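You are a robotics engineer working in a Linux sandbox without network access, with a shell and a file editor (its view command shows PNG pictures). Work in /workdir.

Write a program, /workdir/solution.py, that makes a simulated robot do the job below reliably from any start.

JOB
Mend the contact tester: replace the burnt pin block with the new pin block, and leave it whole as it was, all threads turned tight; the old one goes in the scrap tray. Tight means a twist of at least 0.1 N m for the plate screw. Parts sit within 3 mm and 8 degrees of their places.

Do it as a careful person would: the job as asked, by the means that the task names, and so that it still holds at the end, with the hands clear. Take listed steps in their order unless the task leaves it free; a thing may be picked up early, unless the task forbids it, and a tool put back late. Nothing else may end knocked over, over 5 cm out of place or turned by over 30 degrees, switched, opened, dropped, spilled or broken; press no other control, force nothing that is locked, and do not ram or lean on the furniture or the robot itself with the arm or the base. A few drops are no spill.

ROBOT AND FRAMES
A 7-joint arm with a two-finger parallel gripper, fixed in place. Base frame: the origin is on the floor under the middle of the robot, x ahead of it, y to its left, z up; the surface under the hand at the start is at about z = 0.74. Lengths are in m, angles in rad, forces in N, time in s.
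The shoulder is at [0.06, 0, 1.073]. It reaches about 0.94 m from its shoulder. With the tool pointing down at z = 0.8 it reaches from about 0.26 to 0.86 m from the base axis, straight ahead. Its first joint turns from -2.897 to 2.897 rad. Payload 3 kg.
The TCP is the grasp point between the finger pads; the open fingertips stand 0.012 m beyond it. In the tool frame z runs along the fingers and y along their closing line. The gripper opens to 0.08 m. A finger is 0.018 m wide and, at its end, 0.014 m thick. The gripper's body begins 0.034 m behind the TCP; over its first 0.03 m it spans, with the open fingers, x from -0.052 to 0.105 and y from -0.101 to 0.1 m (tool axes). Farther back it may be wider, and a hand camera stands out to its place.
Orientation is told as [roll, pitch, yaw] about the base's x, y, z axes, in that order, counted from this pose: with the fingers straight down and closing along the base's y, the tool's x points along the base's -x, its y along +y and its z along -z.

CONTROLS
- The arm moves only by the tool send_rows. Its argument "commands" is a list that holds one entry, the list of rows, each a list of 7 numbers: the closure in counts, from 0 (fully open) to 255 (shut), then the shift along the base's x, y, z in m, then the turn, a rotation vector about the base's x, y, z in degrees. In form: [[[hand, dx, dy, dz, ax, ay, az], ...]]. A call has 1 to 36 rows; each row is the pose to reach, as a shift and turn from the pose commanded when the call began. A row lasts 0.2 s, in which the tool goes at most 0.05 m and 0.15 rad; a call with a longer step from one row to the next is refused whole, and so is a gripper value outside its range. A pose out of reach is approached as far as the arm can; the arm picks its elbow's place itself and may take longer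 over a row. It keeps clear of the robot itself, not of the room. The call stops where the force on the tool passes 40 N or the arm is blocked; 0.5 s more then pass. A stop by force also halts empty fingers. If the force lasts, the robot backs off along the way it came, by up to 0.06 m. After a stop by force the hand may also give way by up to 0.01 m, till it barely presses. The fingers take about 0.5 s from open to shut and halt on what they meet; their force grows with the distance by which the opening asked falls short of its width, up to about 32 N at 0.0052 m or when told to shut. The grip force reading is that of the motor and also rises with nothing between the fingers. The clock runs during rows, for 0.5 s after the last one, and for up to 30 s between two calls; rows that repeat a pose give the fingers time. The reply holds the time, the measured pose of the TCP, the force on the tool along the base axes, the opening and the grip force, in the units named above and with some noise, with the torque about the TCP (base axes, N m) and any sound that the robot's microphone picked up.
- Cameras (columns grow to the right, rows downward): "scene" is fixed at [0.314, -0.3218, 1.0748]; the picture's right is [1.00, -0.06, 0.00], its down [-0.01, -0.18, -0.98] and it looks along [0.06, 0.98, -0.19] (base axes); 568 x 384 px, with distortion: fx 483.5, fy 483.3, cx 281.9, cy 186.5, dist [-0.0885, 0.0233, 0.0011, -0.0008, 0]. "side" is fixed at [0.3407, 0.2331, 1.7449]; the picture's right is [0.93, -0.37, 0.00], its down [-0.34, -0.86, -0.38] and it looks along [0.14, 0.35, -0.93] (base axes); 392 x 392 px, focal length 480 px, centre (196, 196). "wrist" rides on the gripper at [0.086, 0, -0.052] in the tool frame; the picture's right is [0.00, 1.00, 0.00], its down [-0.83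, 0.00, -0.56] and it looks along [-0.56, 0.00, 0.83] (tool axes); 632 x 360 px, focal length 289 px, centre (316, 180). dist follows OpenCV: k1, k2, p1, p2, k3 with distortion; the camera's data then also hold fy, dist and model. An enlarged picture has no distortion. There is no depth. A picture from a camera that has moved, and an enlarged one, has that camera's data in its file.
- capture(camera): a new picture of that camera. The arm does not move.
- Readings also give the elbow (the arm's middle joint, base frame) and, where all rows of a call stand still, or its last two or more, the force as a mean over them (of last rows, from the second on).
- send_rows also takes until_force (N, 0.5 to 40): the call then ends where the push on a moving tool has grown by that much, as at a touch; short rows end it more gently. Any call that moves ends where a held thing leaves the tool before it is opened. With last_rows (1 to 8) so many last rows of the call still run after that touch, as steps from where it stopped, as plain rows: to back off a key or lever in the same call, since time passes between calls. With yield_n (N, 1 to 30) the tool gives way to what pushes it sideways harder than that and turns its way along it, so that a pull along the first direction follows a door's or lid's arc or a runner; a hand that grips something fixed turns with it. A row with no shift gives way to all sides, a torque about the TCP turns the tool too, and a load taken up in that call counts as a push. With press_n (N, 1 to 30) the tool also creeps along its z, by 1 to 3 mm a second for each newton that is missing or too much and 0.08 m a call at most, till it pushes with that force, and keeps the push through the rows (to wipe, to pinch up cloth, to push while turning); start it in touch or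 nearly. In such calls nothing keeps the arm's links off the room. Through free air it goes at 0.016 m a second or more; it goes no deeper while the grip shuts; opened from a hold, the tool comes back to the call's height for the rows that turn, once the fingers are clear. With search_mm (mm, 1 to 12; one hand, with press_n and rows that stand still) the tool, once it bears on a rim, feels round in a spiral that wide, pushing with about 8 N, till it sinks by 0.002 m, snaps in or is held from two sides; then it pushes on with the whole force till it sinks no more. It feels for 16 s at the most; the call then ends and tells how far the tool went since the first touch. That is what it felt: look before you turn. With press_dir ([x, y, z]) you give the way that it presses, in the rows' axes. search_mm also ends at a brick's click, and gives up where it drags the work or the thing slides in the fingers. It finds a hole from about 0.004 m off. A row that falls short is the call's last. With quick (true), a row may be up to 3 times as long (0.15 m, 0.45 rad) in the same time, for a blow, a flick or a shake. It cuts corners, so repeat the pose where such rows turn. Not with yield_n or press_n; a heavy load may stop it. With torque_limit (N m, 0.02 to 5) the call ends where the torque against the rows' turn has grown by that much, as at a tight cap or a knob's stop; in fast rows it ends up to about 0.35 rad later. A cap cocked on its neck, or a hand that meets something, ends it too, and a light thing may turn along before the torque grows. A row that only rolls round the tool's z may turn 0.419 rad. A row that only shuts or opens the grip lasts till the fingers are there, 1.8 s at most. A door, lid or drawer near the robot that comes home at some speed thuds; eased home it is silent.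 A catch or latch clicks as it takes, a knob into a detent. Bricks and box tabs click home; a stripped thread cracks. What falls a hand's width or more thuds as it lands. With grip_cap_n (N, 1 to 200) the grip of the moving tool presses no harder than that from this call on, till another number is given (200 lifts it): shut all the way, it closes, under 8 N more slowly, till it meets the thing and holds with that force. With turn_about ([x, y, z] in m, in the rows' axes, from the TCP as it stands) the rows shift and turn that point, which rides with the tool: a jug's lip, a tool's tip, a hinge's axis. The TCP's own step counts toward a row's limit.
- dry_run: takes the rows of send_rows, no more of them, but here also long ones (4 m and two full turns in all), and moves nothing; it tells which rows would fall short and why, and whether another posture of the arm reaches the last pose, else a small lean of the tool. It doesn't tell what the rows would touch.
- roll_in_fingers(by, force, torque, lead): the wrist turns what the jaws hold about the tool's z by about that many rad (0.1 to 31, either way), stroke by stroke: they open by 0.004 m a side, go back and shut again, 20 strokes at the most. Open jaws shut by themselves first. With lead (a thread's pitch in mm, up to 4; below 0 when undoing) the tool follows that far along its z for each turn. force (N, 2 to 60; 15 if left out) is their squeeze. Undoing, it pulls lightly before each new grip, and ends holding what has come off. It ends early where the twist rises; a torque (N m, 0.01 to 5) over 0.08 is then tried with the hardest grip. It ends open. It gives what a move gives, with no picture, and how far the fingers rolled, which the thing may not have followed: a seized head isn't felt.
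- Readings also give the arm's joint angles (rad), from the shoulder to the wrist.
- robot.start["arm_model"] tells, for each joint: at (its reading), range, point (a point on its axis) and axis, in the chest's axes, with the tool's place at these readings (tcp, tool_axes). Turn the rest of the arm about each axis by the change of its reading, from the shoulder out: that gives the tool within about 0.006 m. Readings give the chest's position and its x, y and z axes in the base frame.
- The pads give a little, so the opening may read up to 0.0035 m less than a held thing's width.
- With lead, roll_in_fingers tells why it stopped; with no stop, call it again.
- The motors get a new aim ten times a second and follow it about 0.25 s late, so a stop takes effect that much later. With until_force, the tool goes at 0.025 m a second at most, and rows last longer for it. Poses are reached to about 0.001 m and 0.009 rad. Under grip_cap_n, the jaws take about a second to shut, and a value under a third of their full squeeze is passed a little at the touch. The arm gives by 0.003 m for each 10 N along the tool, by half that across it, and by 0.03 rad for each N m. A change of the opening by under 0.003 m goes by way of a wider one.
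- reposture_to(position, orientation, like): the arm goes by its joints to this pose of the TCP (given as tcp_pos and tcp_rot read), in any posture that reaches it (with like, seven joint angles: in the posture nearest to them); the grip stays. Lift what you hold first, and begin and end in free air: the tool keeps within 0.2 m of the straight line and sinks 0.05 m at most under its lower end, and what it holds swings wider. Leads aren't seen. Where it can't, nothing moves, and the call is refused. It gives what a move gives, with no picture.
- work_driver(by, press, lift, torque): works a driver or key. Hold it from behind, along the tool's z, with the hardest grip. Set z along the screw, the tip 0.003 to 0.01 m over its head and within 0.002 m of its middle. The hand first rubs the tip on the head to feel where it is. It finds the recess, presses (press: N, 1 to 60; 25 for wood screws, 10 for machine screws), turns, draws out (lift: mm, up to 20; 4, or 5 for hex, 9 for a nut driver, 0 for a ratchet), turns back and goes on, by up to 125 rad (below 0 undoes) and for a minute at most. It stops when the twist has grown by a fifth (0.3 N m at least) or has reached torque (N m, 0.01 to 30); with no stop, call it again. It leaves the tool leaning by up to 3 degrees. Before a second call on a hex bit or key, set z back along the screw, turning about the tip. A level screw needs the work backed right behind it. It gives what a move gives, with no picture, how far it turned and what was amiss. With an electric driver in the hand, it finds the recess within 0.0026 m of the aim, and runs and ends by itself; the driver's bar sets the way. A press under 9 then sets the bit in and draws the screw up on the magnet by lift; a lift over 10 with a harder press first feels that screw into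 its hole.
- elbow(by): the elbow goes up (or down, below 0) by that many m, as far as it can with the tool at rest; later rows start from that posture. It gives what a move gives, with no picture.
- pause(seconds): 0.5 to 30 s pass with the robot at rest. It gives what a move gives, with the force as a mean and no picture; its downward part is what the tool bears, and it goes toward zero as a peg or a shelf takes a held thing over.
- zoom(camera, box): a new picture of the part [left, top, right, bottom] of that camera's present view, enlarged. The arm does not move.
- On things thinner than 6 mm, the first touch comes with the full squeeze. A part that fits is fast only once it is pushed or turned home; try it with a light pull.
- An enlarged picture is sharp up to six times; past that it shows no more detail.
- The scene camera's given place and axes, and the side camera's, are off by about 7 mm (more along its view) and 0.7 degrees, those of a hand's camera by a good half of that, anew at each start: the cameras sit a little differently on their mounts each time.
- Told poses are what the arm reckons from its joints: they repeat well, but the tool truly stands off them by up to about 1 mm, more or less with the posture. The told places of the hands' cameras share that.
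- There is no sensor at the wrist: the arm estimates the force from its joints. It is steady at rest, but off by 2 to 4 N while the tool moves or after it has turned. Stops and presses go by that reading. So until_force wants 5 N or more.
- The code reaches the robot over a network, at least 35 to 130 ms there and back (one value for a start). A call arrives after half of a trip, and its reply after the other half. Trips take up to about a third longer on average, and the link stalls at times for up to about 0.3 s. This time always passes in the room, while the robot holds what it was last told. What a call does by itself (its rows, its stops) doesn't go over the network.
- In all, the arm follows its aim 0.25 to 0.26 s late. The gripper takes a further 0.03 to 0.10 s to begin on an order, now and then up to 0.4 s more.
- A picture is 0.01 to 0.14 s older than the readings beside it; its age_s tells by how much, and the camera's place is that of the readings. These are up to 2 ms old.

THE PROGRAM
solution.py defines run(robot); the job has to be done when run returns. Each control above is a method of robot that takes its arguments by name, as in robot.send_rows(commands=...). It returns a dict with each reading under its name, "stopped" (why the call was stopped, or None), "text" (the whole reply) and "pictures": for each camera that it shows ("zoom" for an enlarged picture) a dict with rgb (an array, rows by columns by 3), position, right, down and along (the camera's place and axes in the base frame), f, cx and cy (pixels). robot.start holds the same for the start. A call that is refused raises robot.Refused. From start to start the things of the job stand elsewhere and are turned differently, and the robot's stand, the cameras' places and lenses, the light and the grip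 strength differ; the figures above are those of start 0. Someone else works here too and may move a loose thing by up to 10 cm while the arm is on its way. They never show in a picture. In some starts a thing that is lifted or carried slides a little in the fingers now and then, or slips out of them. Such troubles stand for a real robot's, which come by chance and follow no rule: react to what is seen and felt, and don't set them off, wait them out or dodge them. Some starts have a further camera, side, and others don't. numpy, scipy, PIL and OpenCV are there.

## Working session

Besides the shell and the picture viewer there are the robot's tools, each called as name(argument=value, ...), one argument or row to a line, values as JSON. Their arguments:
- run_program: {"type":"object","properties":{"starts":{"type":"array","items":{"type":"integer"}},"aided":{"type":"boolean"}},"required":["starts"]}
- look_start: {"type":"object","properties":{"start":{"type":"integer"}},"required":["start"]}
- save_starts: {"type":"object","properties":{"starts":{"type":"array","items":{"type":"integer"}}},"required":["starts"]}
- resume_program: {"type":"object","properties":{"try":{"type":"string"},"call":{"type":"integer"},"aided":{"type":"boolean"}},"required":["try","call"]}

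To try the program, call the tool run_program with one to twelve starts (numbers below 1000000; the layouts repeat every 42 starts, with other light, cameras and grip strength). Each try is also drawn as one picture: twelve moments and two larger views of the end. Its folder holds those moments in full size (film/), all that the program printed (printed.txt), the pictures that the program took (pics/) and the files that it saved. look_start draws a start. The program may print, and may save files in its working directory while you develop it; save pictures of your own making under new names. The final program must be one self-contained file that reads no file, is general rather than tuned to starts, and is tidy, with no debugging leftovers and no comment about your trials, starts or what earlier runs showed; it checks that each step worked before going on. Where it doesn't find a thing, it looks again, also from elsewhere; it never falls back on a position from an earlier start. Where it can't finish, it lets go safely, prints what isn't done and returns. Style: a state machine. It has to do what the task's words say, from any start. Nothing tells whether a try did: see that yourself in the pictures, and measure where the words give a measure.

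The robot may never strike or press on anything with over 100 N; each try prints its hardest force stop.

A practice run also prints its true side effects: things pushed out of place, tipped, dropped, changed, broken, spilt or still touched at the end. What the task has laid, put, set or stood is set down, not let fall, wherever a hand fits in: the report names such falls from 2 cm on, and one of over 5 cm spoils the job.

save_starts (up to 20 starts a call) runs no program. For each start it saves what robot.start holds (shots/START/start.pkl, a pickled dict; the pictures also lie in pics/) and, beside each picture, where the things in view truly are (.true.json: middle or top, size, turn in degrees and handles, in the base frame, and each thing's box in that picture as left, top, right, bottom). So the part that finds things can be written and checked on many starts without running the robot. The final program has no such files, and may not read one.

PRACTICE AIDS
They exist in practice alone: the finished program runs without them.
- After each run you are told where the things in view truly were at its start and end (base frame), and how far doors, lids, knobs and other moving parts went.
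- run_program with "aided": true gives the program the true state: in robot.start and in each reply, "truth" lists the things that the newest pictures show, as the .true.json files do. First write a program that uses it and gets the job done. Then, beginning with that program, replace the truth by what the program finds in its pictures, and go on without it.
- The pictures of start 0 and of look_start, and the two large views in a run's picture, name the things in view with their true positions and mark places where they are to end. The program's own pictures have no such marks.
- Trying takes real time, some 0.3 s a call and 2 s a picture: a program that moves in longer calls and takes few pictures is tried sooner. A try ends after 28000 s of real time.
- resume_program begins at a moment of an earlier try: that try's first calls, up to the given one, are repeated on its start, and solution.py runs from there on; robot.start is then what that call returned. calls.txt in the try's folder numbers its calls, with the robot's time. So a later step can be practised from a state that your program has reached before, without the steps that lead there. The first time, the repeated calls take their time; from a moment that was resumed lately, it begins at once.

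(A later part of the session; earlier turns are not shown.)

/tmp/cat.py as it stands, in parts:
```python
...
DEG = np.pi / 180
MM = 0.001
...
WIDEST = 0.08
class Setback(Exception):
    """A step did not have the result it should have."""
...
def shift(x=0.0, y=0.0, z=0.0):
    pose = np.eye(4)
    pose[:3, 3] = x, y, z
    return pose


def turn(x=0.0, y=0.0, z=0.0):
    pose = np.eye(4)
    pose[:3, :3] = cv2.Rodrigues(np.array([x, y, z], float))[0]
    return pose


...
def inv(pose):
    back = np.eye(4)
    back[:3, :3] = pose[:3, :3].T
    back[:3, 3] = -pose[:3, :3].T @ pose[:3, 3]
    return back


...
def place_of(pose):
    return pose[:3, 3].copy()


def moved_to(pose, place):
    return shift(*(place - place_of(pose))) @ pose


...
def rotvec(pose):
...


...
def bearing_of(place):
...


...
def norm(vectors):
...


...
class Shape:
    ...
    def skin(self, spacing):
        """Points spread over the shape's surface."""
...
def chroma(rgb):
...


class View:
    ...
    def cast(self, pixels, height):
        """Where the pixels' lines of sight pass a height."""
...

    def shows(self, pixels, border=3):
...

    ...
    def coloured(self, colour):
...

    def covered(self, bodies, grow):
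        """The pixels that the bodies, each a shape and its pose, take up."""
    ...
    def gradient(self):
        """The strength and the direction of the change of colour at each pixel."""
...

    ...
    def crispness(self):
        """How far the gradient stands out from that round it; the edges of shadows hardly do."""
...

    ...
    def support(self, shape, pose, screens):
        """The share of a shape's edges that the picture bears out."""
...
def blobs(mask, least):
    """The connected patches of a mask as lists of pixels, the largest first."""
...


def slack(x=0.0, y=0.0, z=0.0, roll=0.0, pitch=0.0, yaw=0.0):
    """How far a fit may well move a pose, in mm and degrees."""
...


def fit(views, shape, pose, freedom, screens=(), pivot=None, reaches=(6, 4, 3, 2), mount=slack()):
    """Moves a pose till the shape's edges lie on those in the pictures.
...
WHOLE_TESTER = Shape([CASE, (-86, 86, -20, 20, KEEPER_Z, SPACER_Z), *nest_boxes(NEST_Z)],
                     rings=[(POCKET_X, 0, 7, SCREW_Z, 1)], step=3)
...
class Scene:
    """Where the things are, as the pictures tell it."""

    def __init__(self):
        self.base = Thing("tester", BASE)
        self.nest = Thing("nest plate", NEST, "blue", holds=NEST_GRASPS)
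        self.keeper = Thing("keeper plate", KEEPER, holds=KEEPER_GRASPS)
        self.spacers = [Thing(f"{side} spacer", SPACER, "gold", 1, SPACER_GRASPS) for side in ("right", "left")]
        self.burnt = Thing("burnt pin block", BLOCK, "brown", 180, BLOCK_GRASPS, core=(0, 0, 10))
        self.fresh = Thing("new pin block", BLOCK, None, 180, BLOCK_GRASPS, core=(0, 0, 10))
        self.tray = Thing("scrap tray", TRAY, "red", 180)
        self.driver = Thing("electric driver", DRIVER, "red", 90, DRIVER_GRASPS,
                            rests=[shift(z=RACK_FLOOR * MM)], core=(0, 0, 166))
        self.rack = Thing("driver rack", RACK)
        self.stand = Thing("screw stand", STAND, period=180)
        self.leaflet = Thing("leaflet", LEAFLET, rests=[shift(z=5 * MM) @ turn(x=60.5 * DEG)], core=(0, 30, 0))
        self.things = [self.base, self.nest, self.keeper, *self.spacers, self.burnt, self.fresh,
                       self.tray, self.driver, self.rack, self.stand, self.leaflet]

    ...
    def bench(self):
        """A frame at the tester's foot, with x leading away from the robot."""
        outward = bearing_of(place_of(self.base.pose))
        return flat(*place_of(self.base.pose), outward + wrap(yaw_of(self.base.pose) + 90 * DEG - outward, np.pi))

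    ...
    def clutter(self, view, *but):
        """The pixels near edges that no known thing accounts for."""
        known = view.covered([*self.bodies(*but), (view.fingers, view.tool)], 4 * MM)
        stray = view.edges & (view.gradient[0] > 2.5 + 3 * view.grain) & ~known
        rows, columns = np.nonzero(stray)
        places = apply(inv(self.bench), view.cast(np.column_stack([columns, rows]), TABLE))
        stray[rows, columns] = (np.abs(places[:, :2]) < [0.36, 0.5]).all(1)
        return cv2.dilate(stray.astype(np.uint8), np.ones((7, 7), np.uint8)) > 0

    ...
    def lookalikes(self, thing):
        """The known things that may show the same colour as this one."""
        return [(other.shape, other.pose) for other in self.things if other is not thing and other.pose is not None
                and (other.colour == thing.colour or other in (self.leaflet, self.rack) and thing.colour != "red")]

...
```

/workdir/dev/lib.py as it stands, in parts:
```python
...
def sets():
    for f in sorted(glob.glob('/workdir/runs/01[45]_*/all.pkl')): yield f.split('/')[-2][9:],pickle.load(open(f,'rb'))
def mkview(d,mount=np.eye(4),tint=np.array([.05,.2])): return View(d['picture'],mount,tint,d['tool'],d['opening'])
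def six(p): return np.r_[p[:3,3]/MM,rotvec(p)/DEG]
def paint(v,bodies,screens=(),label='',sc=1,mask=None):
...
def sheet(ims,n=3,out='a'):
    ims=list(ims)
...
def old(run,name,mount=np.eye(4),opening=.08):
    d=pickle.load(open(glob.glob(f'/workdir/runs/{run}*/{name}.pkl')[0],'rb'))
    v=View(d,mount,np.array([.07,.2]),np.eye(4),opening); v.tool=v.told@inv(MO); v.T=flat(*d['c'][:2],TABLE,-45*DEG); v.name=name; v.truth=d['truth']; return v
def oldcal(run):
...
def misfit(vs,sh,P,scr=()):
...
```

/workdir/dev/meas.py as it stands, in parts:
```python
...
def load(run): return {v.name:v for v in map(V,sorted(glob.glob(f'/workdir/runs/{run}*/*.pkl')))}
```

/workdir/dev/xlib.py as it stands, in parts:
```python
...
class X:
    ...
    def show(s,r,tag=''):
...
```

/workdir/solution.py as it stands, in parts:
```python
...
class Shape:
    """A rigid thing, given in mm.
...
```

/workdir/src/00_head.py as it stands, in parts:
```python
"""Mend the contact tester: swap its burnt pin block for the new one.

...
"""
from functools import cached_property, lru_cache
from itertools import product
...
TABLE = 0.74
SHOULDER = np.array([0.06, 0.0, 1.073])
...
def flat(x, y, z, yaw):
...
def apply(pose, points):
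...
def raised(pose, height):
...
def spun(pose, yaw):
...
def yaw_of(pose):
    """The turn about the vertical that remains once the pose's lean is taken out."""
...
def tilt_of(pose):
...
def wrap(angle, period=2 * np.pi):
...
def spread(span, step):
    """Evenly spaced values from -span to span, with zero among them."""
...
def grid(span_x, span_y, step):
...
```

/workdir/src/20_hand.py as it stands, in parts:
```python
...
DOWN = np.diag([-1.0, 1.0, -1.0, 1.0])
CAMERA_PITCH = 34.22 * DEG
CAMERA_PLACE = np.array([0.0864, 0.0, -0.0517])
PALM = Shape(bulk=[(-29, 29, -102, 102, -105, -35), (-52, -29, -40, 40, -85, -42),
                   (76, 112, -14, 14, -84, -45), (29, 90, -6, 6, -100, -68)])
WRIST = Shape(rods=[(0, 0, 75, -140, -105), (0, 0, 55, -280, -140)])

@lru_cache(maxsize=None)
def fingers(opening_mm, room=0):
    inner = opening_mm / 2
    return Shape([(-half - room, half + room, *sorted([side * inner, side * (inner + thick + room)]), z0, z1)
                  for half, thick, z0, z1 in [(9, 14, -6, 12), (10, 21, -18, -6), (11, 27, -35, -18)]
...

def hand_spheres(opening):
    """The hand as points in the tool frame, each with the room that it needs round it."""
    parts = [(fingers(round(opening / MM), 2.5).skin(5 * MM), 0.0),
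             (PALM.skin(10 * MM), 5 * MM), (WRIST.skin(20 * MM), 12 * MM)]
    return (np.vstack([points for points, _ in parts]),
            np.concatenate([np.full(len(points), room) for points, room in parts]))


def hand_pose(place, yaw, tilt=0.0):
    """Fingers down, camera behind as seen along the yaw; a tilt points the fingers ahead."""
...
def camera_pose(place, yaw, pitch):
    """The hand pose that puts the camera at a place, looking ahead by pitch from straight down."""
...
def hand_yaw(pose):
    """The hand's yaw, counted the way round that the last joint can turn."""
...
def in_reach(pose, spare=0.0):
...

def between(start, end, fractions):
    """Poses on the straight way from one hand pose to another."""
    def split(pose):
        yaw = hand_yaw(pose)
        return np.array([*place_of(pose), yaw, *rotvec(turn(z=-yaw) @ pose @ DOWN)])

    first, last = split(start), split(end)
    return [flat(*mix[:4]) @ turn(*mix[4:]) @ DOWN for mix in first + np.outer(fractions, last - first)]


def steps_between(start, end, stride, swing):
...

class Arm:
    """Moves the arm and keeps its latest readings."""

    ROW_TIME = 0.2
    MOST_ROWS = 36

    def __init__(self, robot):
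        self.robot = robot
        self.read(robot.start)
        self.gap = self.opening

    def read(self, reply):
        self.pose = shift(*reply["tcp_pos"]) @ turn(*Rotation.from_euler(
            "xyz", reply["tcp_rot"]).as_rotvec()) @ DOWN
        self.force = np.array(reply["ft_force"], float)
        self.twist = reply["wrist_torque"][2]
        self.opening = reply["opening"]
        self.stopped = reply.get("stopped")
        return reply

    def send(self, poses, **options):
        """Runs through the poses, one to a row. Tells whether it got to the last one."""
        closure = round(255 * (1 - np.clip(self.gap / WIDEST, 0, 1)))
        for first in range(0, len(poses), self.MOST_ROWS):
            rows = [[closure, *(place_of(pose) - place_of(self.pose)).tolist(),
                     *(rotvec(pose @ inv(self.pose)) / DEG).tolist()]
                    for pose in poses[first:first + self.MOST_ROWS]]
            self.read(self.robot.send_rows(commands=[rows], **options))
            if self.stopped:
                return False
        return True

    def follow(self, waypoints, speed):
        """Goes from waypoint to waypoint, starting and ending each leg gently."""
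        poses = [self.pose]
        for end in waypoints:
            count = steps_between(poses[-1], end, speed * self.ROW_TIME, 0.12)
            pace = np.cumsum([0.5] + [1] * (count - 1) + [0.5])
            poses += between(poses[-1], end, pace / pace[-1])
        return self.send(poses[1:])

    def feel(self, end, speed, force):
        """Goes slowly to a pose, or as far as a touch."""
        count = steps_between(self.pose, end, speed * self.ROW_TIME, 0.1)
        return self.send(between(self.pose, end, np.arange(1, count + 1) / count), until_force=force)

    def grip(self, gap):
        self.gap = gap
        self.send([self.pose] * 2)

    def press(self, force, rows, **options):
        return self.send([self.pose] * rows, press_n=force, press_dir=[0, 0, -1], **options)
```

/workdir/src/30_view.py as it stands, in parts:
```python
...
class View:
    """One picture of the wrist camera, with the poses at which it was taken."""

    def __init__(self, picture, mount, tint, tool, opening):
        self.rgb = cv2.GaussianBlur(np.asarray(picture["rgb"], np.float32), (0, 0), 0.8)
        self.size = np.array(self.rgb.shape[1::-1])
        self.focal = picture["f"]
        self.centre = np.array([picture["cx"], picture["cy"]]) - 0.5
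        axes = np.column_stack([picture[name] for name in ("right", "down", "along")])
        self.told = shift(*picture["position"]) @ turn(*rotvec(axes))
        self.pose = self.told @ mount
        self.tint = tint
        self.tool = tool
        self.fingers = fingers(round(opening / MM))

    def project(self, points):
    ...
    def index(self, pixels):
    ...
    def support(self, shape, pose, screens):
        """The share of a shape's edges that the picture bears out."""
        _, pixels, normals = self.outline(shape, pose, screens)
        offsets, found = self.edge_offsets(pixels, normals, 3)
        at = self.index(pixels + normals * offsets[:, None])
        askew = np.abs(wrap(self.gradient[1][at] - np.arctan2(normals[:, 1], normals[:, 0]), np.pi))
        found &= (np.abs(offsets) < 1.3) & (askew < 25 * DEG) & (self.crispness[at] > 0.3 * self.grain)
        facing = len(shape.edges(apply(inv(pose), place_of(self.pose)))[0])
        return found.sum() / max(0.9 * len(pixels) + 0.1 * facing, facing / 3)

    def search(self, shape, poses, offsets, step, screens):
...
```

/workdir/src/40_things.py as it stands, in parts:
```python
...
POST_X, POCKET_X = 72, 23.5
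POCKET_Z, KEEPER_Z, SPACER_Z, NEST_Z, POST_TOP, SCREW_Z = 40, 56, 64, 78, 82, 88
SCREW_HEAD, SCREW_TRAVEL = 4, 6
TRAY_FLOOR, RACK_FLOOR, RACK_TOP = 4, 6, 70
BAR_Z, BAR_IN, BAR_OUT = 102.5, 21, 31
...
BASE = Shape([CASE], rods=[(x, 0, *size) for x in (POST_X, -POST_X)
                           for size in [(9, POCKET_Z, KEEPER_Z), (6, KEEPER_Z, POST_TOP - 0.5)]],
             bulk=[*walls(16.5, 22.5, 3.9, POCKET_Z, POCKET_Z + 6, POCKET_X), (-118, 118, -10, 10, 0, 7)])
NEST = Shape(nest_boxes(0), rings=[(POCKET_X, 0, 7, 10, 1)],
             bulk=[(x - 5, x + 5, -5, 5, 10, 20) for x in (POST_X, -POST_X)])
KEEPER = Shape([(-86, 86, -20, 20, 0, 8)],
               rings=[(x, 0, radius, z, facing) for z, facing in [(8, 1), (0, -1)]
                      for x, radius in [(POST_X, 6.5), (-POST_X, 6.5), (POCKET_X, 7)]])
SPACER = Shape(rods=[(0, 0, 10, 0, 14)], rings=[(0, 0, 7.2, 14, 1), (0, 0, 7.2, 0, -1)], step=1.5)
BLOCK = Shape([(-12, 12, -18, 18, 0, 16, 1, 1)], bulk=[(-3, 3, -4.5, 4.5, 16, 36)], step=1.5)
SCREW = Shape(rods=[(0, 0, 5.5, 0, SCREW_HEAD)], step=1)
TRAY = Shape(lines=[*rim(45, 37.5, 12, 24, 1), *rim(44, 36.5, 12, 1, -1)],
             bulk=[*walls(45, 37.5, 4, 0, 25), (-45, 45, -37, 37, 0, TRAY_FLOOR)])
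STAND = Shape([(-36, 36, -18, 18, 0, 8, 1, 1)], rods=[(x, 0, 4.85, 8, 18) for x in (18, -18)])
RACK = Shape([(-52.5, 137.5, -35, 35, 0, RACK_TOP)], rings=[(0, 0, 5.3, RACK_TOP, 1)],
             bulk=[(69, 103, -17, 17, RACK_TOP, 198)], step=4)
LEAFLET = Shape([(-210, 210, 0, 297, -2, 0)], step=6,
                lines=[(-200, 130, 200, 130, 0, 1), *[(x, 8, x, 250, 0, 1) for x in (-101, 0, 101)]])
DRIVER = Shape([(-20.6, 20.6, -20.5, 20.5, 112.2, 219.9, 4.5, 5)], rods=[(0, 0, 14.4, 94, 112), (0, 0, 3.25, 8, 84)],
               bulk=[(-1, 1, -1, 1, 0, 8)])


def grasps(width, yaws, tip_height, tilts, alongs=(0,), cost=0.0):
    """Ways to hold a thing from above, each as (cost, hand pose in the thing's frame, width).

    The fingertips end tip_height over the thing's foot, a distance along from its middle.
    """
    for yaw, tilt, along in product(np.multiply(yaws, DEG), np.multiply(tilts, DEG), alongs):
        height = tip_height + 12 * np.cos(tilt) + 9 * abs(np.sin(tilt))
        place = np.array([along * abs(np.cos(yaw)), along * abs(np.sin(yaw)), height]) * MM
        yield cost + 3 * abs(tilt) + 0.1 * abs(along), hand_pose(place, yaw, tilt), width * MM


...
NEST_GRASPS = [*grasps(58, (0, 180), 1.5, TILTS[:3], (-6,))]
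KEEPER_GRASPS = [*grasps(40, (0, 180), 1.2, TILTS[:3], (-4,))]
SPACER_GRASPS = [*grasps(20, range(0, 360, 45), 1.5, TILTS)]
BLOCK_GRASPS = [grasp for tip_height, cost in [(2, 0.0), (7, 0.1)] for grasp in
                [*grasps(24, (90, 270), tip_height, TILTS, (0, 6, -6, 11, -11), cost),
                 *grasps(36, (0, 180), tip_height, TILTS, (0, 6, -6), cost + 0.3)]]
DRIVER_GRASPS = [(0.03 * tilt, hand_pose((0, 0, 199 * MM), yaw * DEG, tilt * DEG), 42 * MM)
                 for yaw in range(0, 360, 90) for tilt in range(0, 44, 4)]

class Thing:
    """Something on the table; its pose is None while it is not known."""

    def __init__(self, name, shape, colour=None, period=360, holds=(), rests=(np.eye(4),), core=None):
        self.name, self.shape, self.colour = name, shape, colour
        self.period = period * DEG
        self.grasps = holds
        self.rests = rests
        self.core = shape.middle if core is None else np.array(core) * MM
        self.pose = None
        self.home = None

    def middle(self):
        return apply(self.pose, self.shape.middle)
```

View /workdir/pics/a.png

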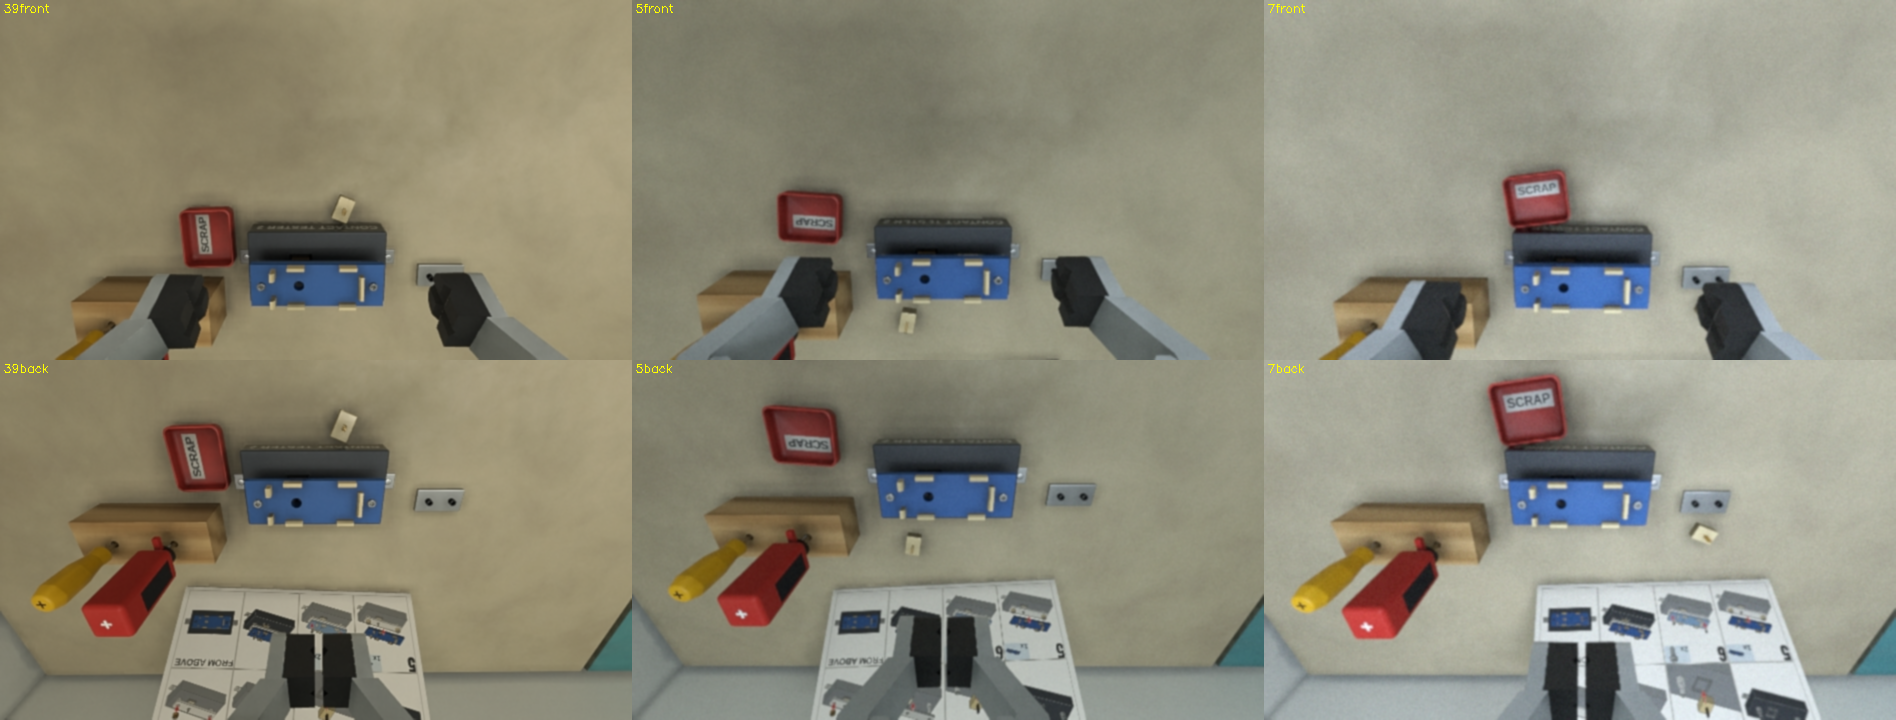

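```bash
cd /workdir
python - <<'E'
import re
p='src/20_hand.py'; s=open(p).read()
s=s[:s.index('class Arm:')]
s=s.replace('''def hand_spheres(opening):
    """The hand as points in the tool frame, each with the room that it needs round it."""
    parts = [(fingers(round(opening / MM), 2.5).skin(5 * MM), 0.0),''','''@lru_cache(maxsize=None)
def hand_spheres(opening_mm, room):
    """The hand as points in the tool frame, each with the room that it needs round it."""
    parts = [(fingers(opening_mm, room).skin(5 * MM), 0.0),''').replace("np.full(len(points), room) for points, room in parts","np.full(len(points), need) for points, need in parts")
s=s.replace('''CAMERA_PLACE = np.array([0.0864, 0.0, -0.0517])
''','''CAMERA_PLACE = np.array([0.0864, 0.0, -0.0517])
CAMERA = shift(*CAMERA_PLACE) @ turn(y=-CAMERA_PITCH) @ turn(z=90 * DEG)
''')
s=s.replace('''def between(''','''def drawn_in(pose, distance):
    bearing = bearing_of(place_of(pose))
    return shift(-distance * np.cos(bearing), -distance * np.sin(bearing)) @ pose


def between(''')
s+='''class Arm:
    """Moves the arm, keeps its latest readings and carries the held thing's pose along."""

    ROW_TIME, MOST_ROWS = 0.2, 36
    CAUTIOUS, CREEP = 0.015, 0.004

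    def __init__(self, robot):
        self.robot = robot
        self.held, self.hold = None, None
        self.bias = np.eye(4)
        self.read(robot.start)
        self.gap = self.opening

    def read(self, reply):
        turned = Rotation.from_euler("xyz", reply["tcp_rot"]).as_rotvec()
        self.told = shift(*reply["tcp_pos"]) @ turn(*turned) @ DOWN
        self.force = np.array(reply["ft_force"], float)
        self.twist = reply["wrist_torque"][2]
        self.opening = reply["opening"]
        self.stopped = reply.get("stopped")
        self.reckon(self.bias @ self.told)

    def reckon(self, pose):
        """Takes this as the hand's pose, and counts later readings from it."""
        self.pose, self.bias = pose, pose @ inv(self.told)
        if self.held:
            self.held.pose = pose @ self.hold

    def miss(self, pose):
        """How far the hand is from a pose; a turn counts as it would 0.1 m from the fingers."""
        return norm(place_of(pose) - place_of(self.pose)) + 0.1 * norm(rotvec(inv(pose) @ self.pose))

    def send(self, poses, **options):
        """Runs through the poses, one to a row. Tells whether nothing stopped it."""
        closure = round(255 * (1 - np.clip(self.gap / WIDEST, 0, 1)))
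        for first in range(0, len(poses), self.MOST_ROWS):
            rows = [[closure, *(place_of(pose) - place_of(self.pose)).tolist(),
                     *(rotvec(pose @ inv(self.pose)) / DEG).tolist()]
                    for pose in poses[first:first + self.MOST_ROWS]]
            self.read(self.robot.send_rows(commands=[rows], **options))
            if self.held and self.opening < self.gap + 1.5 * MM:
                lost, self.held = self.held, None
                lost.lose()
                raise Setback(f"the {lost.name} is no longer in the fingers")
            if self.stopped:
                return False
        return True

    def follow(self, waypoints, speed):
        """Goes through free air from waypoint to waypoint, starting and ending each leg gently."""
        poses = [self.pose]
        for end in waypoints:
            count = steps_between(poses[-1], end, speed * self.ROW_TIME, 0.12)
            pace = np.cumsum([0.5] + [1] * (count - 1) + [0.4, 0.1])
            poses += between(poses[-1], end, pace / pace[-1])
        if not self.send(poses[1:]) or self.miss(waypoints[-1]) > 8 * MM:
            raise Setback(f"the hand did not arrive ({self.stopped or 'it fell short'})")

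    def settle(self, pose):
        """Takes up a pose close by with care."""
        for _ in range(3):
            if self.miss(pose) > 0.6 * MM:
                self.follow([pose], 0.03)

    def feel(self, end, force=10, creep=4 * MM):
        """Goes slowly to a pose, slower still at the end, or as far as a firm touch."""
        rest = self.force
        for _ in range(6):
            before, way = self.miss(end), norm(place_of(end) - place_of(self.pose))
            poses = [self.pose]
            brake = between(self.pose, end, [1 - creep / max(way, creep)])[0]
            for stop, speed in [(brake, self.CAUTIOUS), (end, self.CREEP)]:
                count = steps_between(poses[-1], stop, speed * self.ROW_TIME, 0.1)
                poses += between(poses[-1], stop, np.arange(1, count + 1) / count)
            if self.send(poses[1:], until_force=force):
                return True
            if norm(self.force - rest) > 0.8 * force or before - self.miss(end) < 0.2 * MM:
                break
        return False

    def grip(self, gap):
        self.gap = gap
        self.send([self.pose] * 2)

    def press(self, force, rows):
        return self.send([self.pose] * rows, press_n=force, press_dir=[0, 0, -1])


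'''
open(p,'w').write(s)

p='src/30_view.py'; s=open(p).read()
s=s.replace('def __init__(self, picture, mount, tint, tool, opening):','def __init__(self, picture, mount, tint, opening):').replace('self.tool = tool','self.tool = self.told @ inv(CAMERA)')
s=s.replace('''        """The share of a shape's edges that the picture bears out."""''','''        """The share of a shape's edges that the picture bears out; all directions count alike."""''')
s=s.replace('''        return found.sum() / max(0.9 * len(pixels) + 0.1 * facing, facing / 3)
''','''        borne, whole = (np.linalg.det(some.T @ some) for some in (normals[found], normals))
        return np.sqrt(max(borne, 0) / (whole + 1)) * min(1, 3 * len(pixels) / facing)
''')
s+='''class Eye:
    """Takes pictures with the wrist camera, whose seat on the hand is off by the mount."""

    PIXEL = 0.25 * MM

    def __init__(self, robot, arm):
        self.robot, self.arm = robot, arm
        self.mount, self.tint = np.eye(4), np.array([0.03, 0.16])
        self.sample = robot.start["pictures"]["wrist"]

    def develop(self, picture):
        view = View(picture, self.mount, self.tint, self.arm.opening)
        self.arm.reckon(view.tool)
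        return view

    def wide(self):
        return self.develop(self.robot.capture(camera="wrist")["pictures"]["wrist"])

    def close(self, points):
        """An enlarged picture that takes in the points."""
        lens = View(self.sample, self.mount, self.tint, self.arm.opening)
        lens.pose = self.arm.pose @ CAMERA @ self.mount
        pixels = np.clip(lens.project(points), 0, lens.size)
        finest = self.PIXEL * lens.focal / norm(points.mean(0) - place_of(lens.pose))
        size = lens.size * np.clip(max(*np.ptp(pixels, axis=0) / lens.size, finest), 0.2, 1)
        corner = np.clip((pixels.max(0) + pixels.min(0) - size) / 2, 0, lens.size - size)
        box = np.rint([*corner, *(corner + size)]).astype(int).tolist()
        return self.develop(self.robot.zoom(camera="wrist", box=box)["pictures"]["zoom"])


'''
open(p,'w').write(s)
E
cd dev; sed -i "s/mount,tint,d\['tool'\],d\['opening'\]/mount,tint,d['opening']/; s/np.array(\[.07,.2\]),np.eye(4),opening); v.tool=v.told@inv(MO);/np.array([.07,.2]),opening);/" lib.py
cat > t7.py <<'E'
from lib import *
o=[]
for s in range(40):
    d=pickle.load(open(f'../shots/{s}/start.pkl','rb'))
    class R: start=d
    a=Arm(R); v=View(d['pictures']['wrist'],np.eye(4),0,.08)
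    o.append(six(inv(a.pose)@v.tool))
print(np.mean(o,0),np.std(o,0))
cal=pickle.load(open('cal.pkl','rb'))
for n,d in sets():
    e=np.array([place_of(mkview(d[k]).tool)-place_of(d[k]['tool']) for k in d if k[:3]=='cal'])/MM
    print(n,e.mean(0),e.std(0),(place_of(cal[n][1])-place_of(d['T']))/MM,six(cal[n][0]))
mount,T=oldcal('004')
sheet([paint(old(r,k,mount),[],label=k) for r,k in [('004','d1'),('004','d2w'),('004','d3'),('005','h0w'),('007','a0'),('007','a1')]])
E
python t7.py
```

```text
[-0.03  0.05 -0.04  0.   -0.   -0.01] [0.61 0.64 0.24 0.06 0.07 0.06]
38 [-0.75 -0.11  0.1 ] [0.2  0.12 0.31] [ -0.01  -1.6  740.2 ] [ 0.7  -0.6  -3.35  0.18 -0.64  0.22]
0 [-0.43  0.49  0.18] [0.21 0.11 0.19] [ -1.11   1.04 740.18] [-1.62 -2.37  4.04 -0.54 -0.04  0.29]
10 [-0.63 -0.21 -1.01] [0.63 0.32 0.16] [ -1.55   0.3  740.05] [  3.43   2.13 -11.44  -0.03  -0.05  -0.03]
18 [ 0.42  0.78 -0.1 ] [0.06 0.07 0.31] [  0.46   0.77 739.82] [ 2.54  1.6  -0.89  0.03  0.04  0.28]
25 [-0.38  0.7  -0.08] [0.16 0.24 0.2 ] [ -0.21   0.64 740.57] [ 3.58 -1.25  1.06 -0.11  0.42 -0.02]
34 [ 0.94 -0.05  0.08] [0.18 0.12 0.13] [  1.4   -0.12 739.84] [ 1.74 -2.   -8.71  0.66 -0.   -0.06]
39 [-0.71 -0.59  0.07] [0.21 0.1  0.19] [ -0.49  -0.92 740.39] [-1.36 -0.58 -1.83  0.11  0.2   0.45]
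5 [0.41 0.4  0.12] [0.15 0.22 0.3 ] [  1.    -0.52 739.46] [ 0.22  2.64 -4.7  -0.56  0.44 -0.15]
7 [ 0.14 -0.96 -0.08] [0.38 0.17 0.25] [  0.89  -0.44 740.45] [-1.19 -2.7   3.54 -0.19 -0.02 -0.27]
```

View /workdir/pics/a.png

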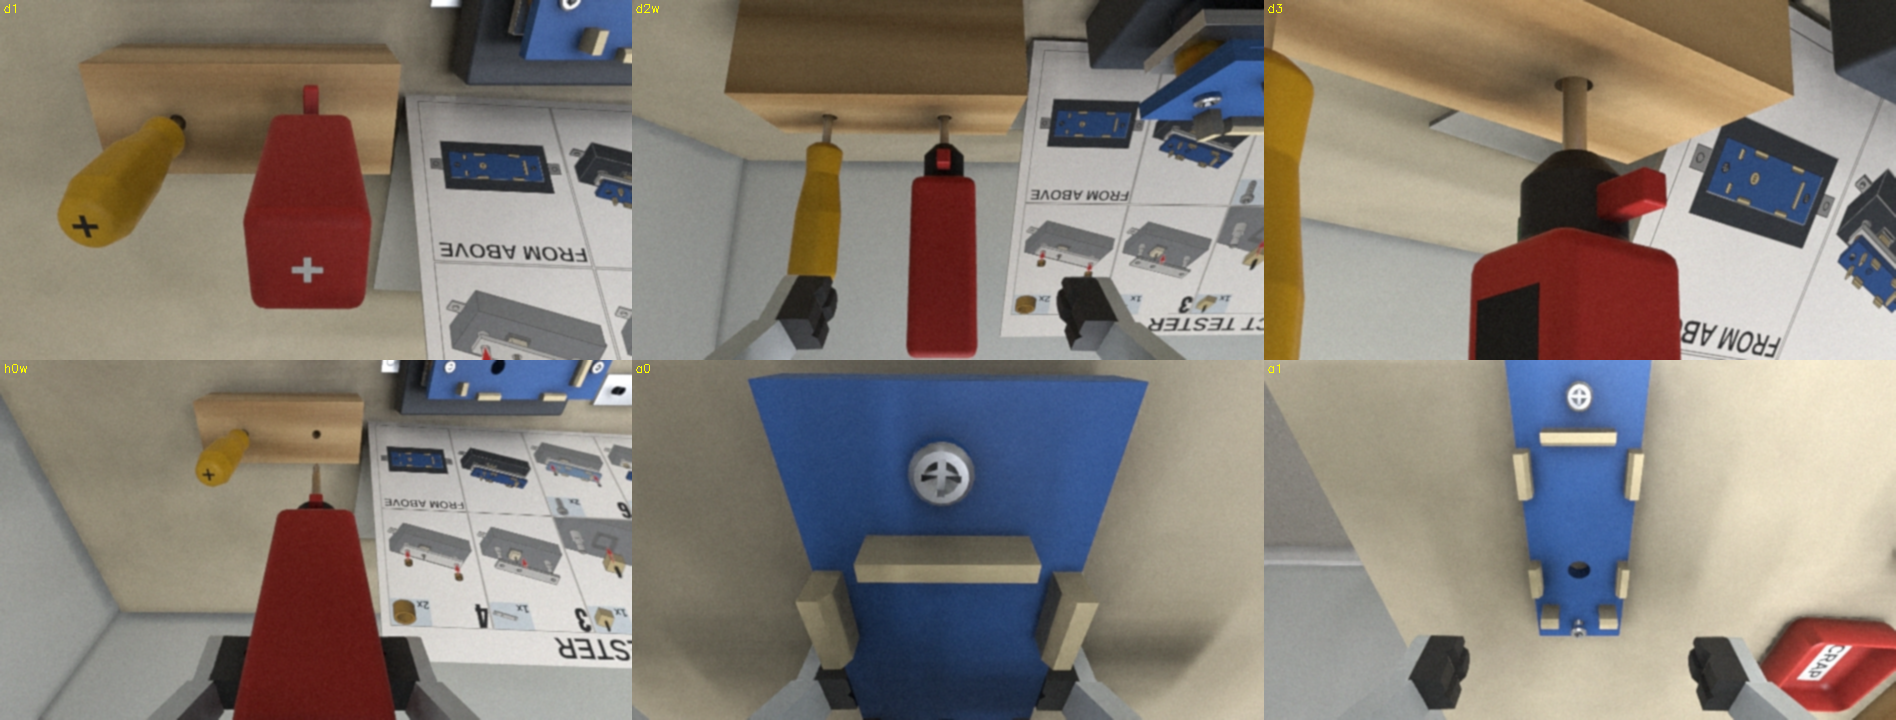

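```bash
cd /workdir/dev; cat > t7.py <<'E'
from lib import *
cal=pickle.load(open('cal.pkl','rb'))
for n,d in sets():
    o=n
    for mode in (0,1,2):
        mount,T=cal[n]; ks=[k for k in d if k!='T' and k[0]!='s']; vs=[mkview(d[k],mount) for k in ks]
        for v,k in zip(vs,ks):
            t=d[k]['tool']@CAMERA
            if mode==1: v.told=t
            if mode==2: v.told=moved_to(v.told,place_of(t))
            v.pose=v.told@mount
        for i in range(2): T=fit(vs,WHOLE_TESTER,T,slack(20,20,3,0,0,5),mount=slack(5,5,5,.6,.6,.6),reaches=(6,3,2))
        o+=' | %.3f %s'%(misfit(vs,WHOLE_TESTER,T),((place_of(T)-place_of(d['T']))/MM-[0,0,740]).round(1))
    print(o)
E
python t7.py
```

```text
38 | 0.227 [-0.  -1.6  0.2] | 0.233 [ 0.8 -1.7  1. ] | 0.227 [ 0.6 -1.5  0.8]
0 | 0.195 [-1.1  1.   0.2] | 0.207 [-1.   0.5  0.8] | 0.184 [-0.6  0.6  0.1]
10 | 0.184 [-1.5  0.3  0.1] | 0.210 [-0.6  1.   1.6] | 0.191 [-0.6  0.8  0.6]
18 | 0.242 [ 0.5  0.8 -0.2] | 0.225 [-0.3  0.1  0.3] | 0.235 [ 0.1 -0.1 -0. ]
25 | 0.181 [-0.2  0.6  0.6] | 0.179 [ 0.2 -0.1  0. ] | 0.176 [ 0.1 -0.   0.1]
34 | 0.205 [ 1.4 -0.1 -0.2] | 0.207 [ 0.3 -0.3 -0.1] | 0.211 [0.3 0.1 0.3]
39 | 0.183 [-0.5 -0.9  0.4] | 0.186 [-0.2 -0.3  0.2] | 0.201 [ 0.3 -0.3  0.1]
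5 | 0.247 [ 1.  -0.5 -0.5] | 0.257 [ 0.7 -1.  -0.8] | 0.242 [ 0.9 -1.1 -1.1]
7 | 0.254 [ 0.9 -0.4  0.5] | 0.266 [0.5 0.5 0.8] | 0.250 [0.6 0.5 1.1]
```

```bash
cd /workdir && python - <<'E'
p='src/40_things.py'; s=open(p).read()
a=s.index('RACK = Shape'); b=s.index('def grasps')
s=s[:a]+'''LEAFLET = Shape([(-210, 210, 0, 297, -2, 0)], step=6,
                lines=[(-200, 130, 200, 130, 0, 1), *[(x, 8, x, 250, 0, 1) for x in (-101, 0, 101)]])
DRIVER = Shape([(-20.6, 20.6, -20.5, 20.5, 112.2, 219.9, 4.5, 5)],
               rods=[(0, 0, 14.4, 94, 112), (0, 0, 3.25, 10, 84)], bulk=[(-1, 1, -1, 1, 0, 10)])
RACK_BLOCK = (-52.5, 137.5, -35, 35, 0, RACK_TOP)
RACK = Shape([RACK_BLOCK], rings=[(0, 0, 5.3, RACK_TOP, 1)], bulk=[(66, 106, -20, 20, RACK_TOP, 198)], step=4)
FULL_RACK = Shape([RACK_BLOCK, (-20.6, 20.6, -20.5, 20.5, 118, 226, 4.5, 5)], step=4)


'''+s[b:]
a=s.index('class Thing')
s=s[:a]+'''class Thing:
    """Something on the table; its pose is None while it is not known.

    It looks the same after a turn by its period, it can lie on the table in each of its rests,
    and its colour is centred on its core.
    """

    def __init__(self, name, shape, colour=None, period=360, holds=(), rests=(np.eye(4),), core=None):
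        self.name, self.shape, self.colour = name, shape, colour
        self.period = period * DEG
        self.grasps = holds
        self.rests = rests
        self.core = shape.middle if core is None else np.array(core) * MM
        self.pose = None
        self.last_place = None

    def lose(self):
        if self.pose is not None:
            self.pose, self.last_place = None, self.middle()

    def middle(self):
        return apply(self.pose, self.shape.middle)

    def box(self, margin, pose=None):
        corners = self.shape.corners + margin * np.sign(self.shape.corners - self.shape.middle)
        return apply(self.pose if pose is None else pose, corners)


'''
open(p,'w').write(s)
E
cat > src/50_scene.py <<'E'
# ---------------------------------------------------------------- the scene

LIKELY, SURE = 0.3, 0.5
ON_TABLE = slack(4, 4, 0.5, 0, 0, 5)
Fit = namedtuple("Fit", "support pose")
NO_FIT = Fit(0.0, None)


def best_of(fits):
    return max([NO_FIT, *fits], key=lambda entry: entry.support)


class Scene:
    """Where the things are, as the pictures tell it."""

    def __init__(self):
        self.base = Thing("tester", BASE)
        self.nest = Thing("nest plate", NEST, "blue", holds=NEST_GRASPS)
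        self.keeper = Thing("keeper plate", KEEPER, holds=KEEPER_GRASPS)
        self.spacers = [Thing(f"{which} spacer", SPACER, "gold", 1, SPACER_GRASPS) for which in ("first", "second")]
        self.burnt = Thing("burnt pin block", BLOCK, "brown", 180, BLOCK_GRASPS, core=(0, 0, 10))
        self.fresh = Thing("new pin block", BLOCK, None, 180, BLOCK_GRASPS, core=(0, 0, 10))
        self.tray = Thing("scrap tray", TRAY, "red", 180)
        self.driver = Thing("electric driver", DRIVER, "red", 90, DRIVER_GRASPS, core=(0, 0, 166))
        self.rack = Thing("driver rack", RACK, "brown")
        self.stand = Thing("screw stand", STAND, period=180)
        self.leaflet = Thing("leaflet", LEAFLET, rests=[shift(z=5 * MM) @ turn(x=60.5 * DEG)], core=(0, 30, 0))
        self.things = [self.base, self.nest, self.keeper, *self.spacers, self.burnt, self.fresh,
                       self.tray, self.driver, self.rack, self.stand, self.leaflet]
        self.seats = {part: shift(x * MM, 0, z * MM) for part, x, z in [
            (self.nest, 0, NEST_Z), (self.keeper, 0, KEEPER_Z),
            (self.spacers[0], POST_X, SPACER_Z), (self.spacers[1], -POST_X, SPACER_Z),
            (self.burnt, POCKET_X, POCKET_Z), (self.fresh, POCKET_X, POCKET_Z)]}

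    def set_tester(self, pose):
        self.base.pose = pose
        for part in (self.nest, self.keeper, *self.spacers, self.burnt):
            part.pose = pose @ self.seats[part]

    @property
    def bench(self):
        """A frame at the tester's foot, with x leading away from the robot."""
        outward = bearing_of(place_of(self.base.pose))
        return flat(*place_of(self.base.pose), outward + wrap(yaw_of(self.base.pose) + 90 * DEG - outward, np.pi))

    def bodies(self, *but):
        return [(thing.shape, thing.pose) for thing in self.things if thing.pose is not None and thing not in but]

    def room(self, points, *but):
        """How far each point is from the table or the nearest thing, up to 0.05 m."""
        room = np.minimum(points[:, 2] - TABLE, 0.05)
        low, high = points.min(0) - 0.05, points.max(0) + 0.05
        for shape, pose in self.bodies(*but):
            corners = apply(pose, shape.corners)
            if (corners.min(0) < high).all() and (corners.max(0) > low).all():
                local = apply(inv(pose), points)
                near = np.flatnonzero(((local > shape.low - 0.05) & (local < shape.high + 0.05)).all(1))
                if len(near):
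                    room[near] = np.minimum(room[near], shape.distance(local[near]))
        return room

    def clutter(self, view, *but):
        """The pixels near edges that no known thing accounts for."""
        known = view.covered([*self.bodies(*but), (view.fingers, view.tool)], 4 * MM)
        stray = view.edges & (view.gradient[0] > 2.5 + 3 * view.grain) & ~known
        rows, columns = np.nonzero(stray)
        places = apply(inv(self.bench), view.cast(np.column_stack([columns, rows]), TABLE))
        stray[rows, columns] = (np.abs(places[:, :2]) < [0.36, 0.5]).all(1)
        return cv2.dilate(stray.astype(np.uint8), np.ones((7, 7), np.uint8)) > 0

    def best_fit(self, view, thing, poses, offsets, step, freedom, pivot=None):
        """The best fit among some poses, each tried at offsets that lie a step apart."""
        screens, fits = self.bodies(thing), []
        for pose in view.search(thing.shape, poses, offsets, step, screens)[:4]:
            reach = 3 + step * view.focal / norm(apply(pose, thing.core) - place_of(view.pose))
            pose = fit([view], thing.shape, pose, freedom, screens, pivot, np.geomspace(reach, 2, 4))
            fits.append(Fit(view.support(thing.shape, pose, screens), pose))
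        return best_of(fits)

    def find(self, view, thing, freedom=ON_TABLE):
        """Looks for a thing all over a picture. Gives the likely fits, the best first."""
        if thing.colour:
            mask = view.coloured(thing.colour) & ~view.covered(self.lookalikes(thing), 3 * MM)
            mask = cv2.morphologyEx(mask.astype(np.uint8), cv2.MORPH_CLOSE, np.ones((7, 7), np.uint8))
        else:
            mask = self.clutter(view, thing)
        patches = sorted(blobs(mask, 40), key=lambda patch: -(view.crispness[view.index(patch)] ** 2).sum())
        fits = []
        for patch, rest in product(patches[:5], thing.rests):
            core = apply(rest, thing.core)
            radius = norm((apply(rest, thing.shape.corners) - core)[:, :2]).max()
            places = view.cast(patch, TABLE + core[2])
            middle, half = (places.max(0) + places.min(0)) / 2, np.ptp(places, axis=0)[:2] / 2
            if not 0.2 * radius < norm(half) < 0.1 + 2 * radius:
                continue
            step = np.clip(radius / 12, 2 * MM, 10 * MM)
            poses = [flat(*middle, yaw) @ shift(*-core) @ rest for yaw in np.arange(0, thing.period, 7.5 * DEG)]
            offsets = grid(*(0.5 * radius + np.maximum(half - 0.7 * radius, 0)), step)
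            fits.append(self.best_fit(view, thing, poses, offsets, step, freedom))
        fits = [entry for entry in fits if entry.support > LIKELY and self.has_room(thing, entry.pose, -8 * MM)]
        return sorted(fits, key=lambda entry: -entry.support)

    def has_room(self, thing, pose, room):
        points = apply(pose, thing.shape.skin(8 * MM))
        return all(shape.distance(apply(inv(at), points)).min() > room for shape, at in self.bodies(thing))

    def lookalikes(self, thing):
        """The known things that may show the same colour as this one."""
        return [(other.shape, other.pose) for other in self.things if other is not thing and other.pose is not None
                and (other.colour == thing.colour or other in (self.leaflet, self.rack) and thing.colour != "red")]

    def refind(self, view, thing, pose):
        """Looks for a thing near a pose."""
        turns = spread(9 * DEG, 3 * DEG) if thing.period > DEG else [0.0]
        if thing.period == np.pi:
            turns = [*turns, *(turns + np.pi / 2)]
        return self.best_fit(view, thing, [spun(pose, yaw) for yaw in turns], grid(9 * MM, 9 * MM, 1.5 * MM),
                             1.5 * MM, ON_TABLE * [1, 1, 1, 1, 1, thing.period > DEG])


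E
cat > src/60_pilot.py <<'E'
# ---------------------------------------------------------------- keeping clear

HOVER = 0.06
# Each is the play between the open fingers and a thing, the room round the fingers (mm), and a cost.
PLAYS = ((14 * MM, 5, 0.0), (8 * MM, 2.5, 0.6), (5 * MM, 0.5, 1.8))


class Pilot:
    """Chooses hand poses and ways between them that are in reach and touch nothing."""

    MARGIN = 12 * MM

    def __init__(self, scene, arm):
        self.scene, self.arm = scene, arm

    def clearance(self, pose, opening, room, *but):
        points, need = hand_spheres(round(opening / MM), room)
        return (self.scene.room(apply(pose, points), *but) - need).min()

    def leeway(self, pose, opening):
        """The clearance of the hand together with what it holds."""
        held = self.arm.held
        least = self.clearance(pose, opening, 1, held)
        if held:
            least = min(least, self.scene.room(apply(pose @ self.arm.hold, held.shape.skin(6 * MM)), held).min())
        return least

    def can_lower(self, pose, opening, room, *but):
        """Whether the hand can come straight down to a pose."""
        return (all(in_reach(raised(pose, height), 2 * MM) for height in (0, HOVER))
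                and all(self.clearance(raised(pose, HOVER * share), opening, room, *but) > -0.5 * MM
                        for share in (0, 0.3, 0.6, 1)))

    @staticmethod
    def strain(pose):
        """The cost of a hand pose: a turned wrist counts a little, a stretched arm more."""
        twist = hand_yaw(pose) - bearing_of(place_of(pose))
        return 0.12 * abs(twist - 15 * DEG) + sum(0.3 * (not in_reach(pose, spare * MM)) for spare in (8, 16))

    def release_cost(self, thing, pose, width):
        for play, room, cost in PLAYS:
            if self.can_lower(pose, width + play, room, thing):
                return cost / 2 + self.strain(pose), width + play
        return np.inf, None

    def choose_goal(self, thing, grasp, width, goals):
        """The cost, the index and the opening to let go with, for the best of the goals."""
        best = np.inf, None, None
        for index, (cost, goal) in enumerate(goals):
            if cost + self.strain(goal @ grasp) < best[0]:
                extra, opening = self.release_cost(thing, goal @ grasp, width)
                if cost + extra < best[0]:
                    best = cost + extra, index, opening
        return best

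    def choose_grasp(self, thing, goals):
        """The grasp, its width and the opening to come with that best serve one of the goals."""
        options = [(cost + extra + self.strain(thing.pose @ grasp), grasp, width, play, room)
                   for (cost, grasp, width), (play, room, extra) in product(thing.grasps, PLAYS)
                   if tilt_of(thing.pose @ grasp @ DOWN) < 50 * DEG]
        least, best = np.inf, None
        for cost, grasp, width, play, room in sorted(options, key=lambda option: option[0]):
            if cost + min(extra for extra, _ in goals) >= least:
                break
            if self.can_lower(thing.pose @ grasp, width + play, room):
                cost += self.choose_goal(thing, grasp, width, goals)[0]
                if cost < least:
                    least, best = cost, (grasp, width, width + play)
        if best is None:
            raise Setback(f"there is no way to take hold of the {thing.name}")
        return best

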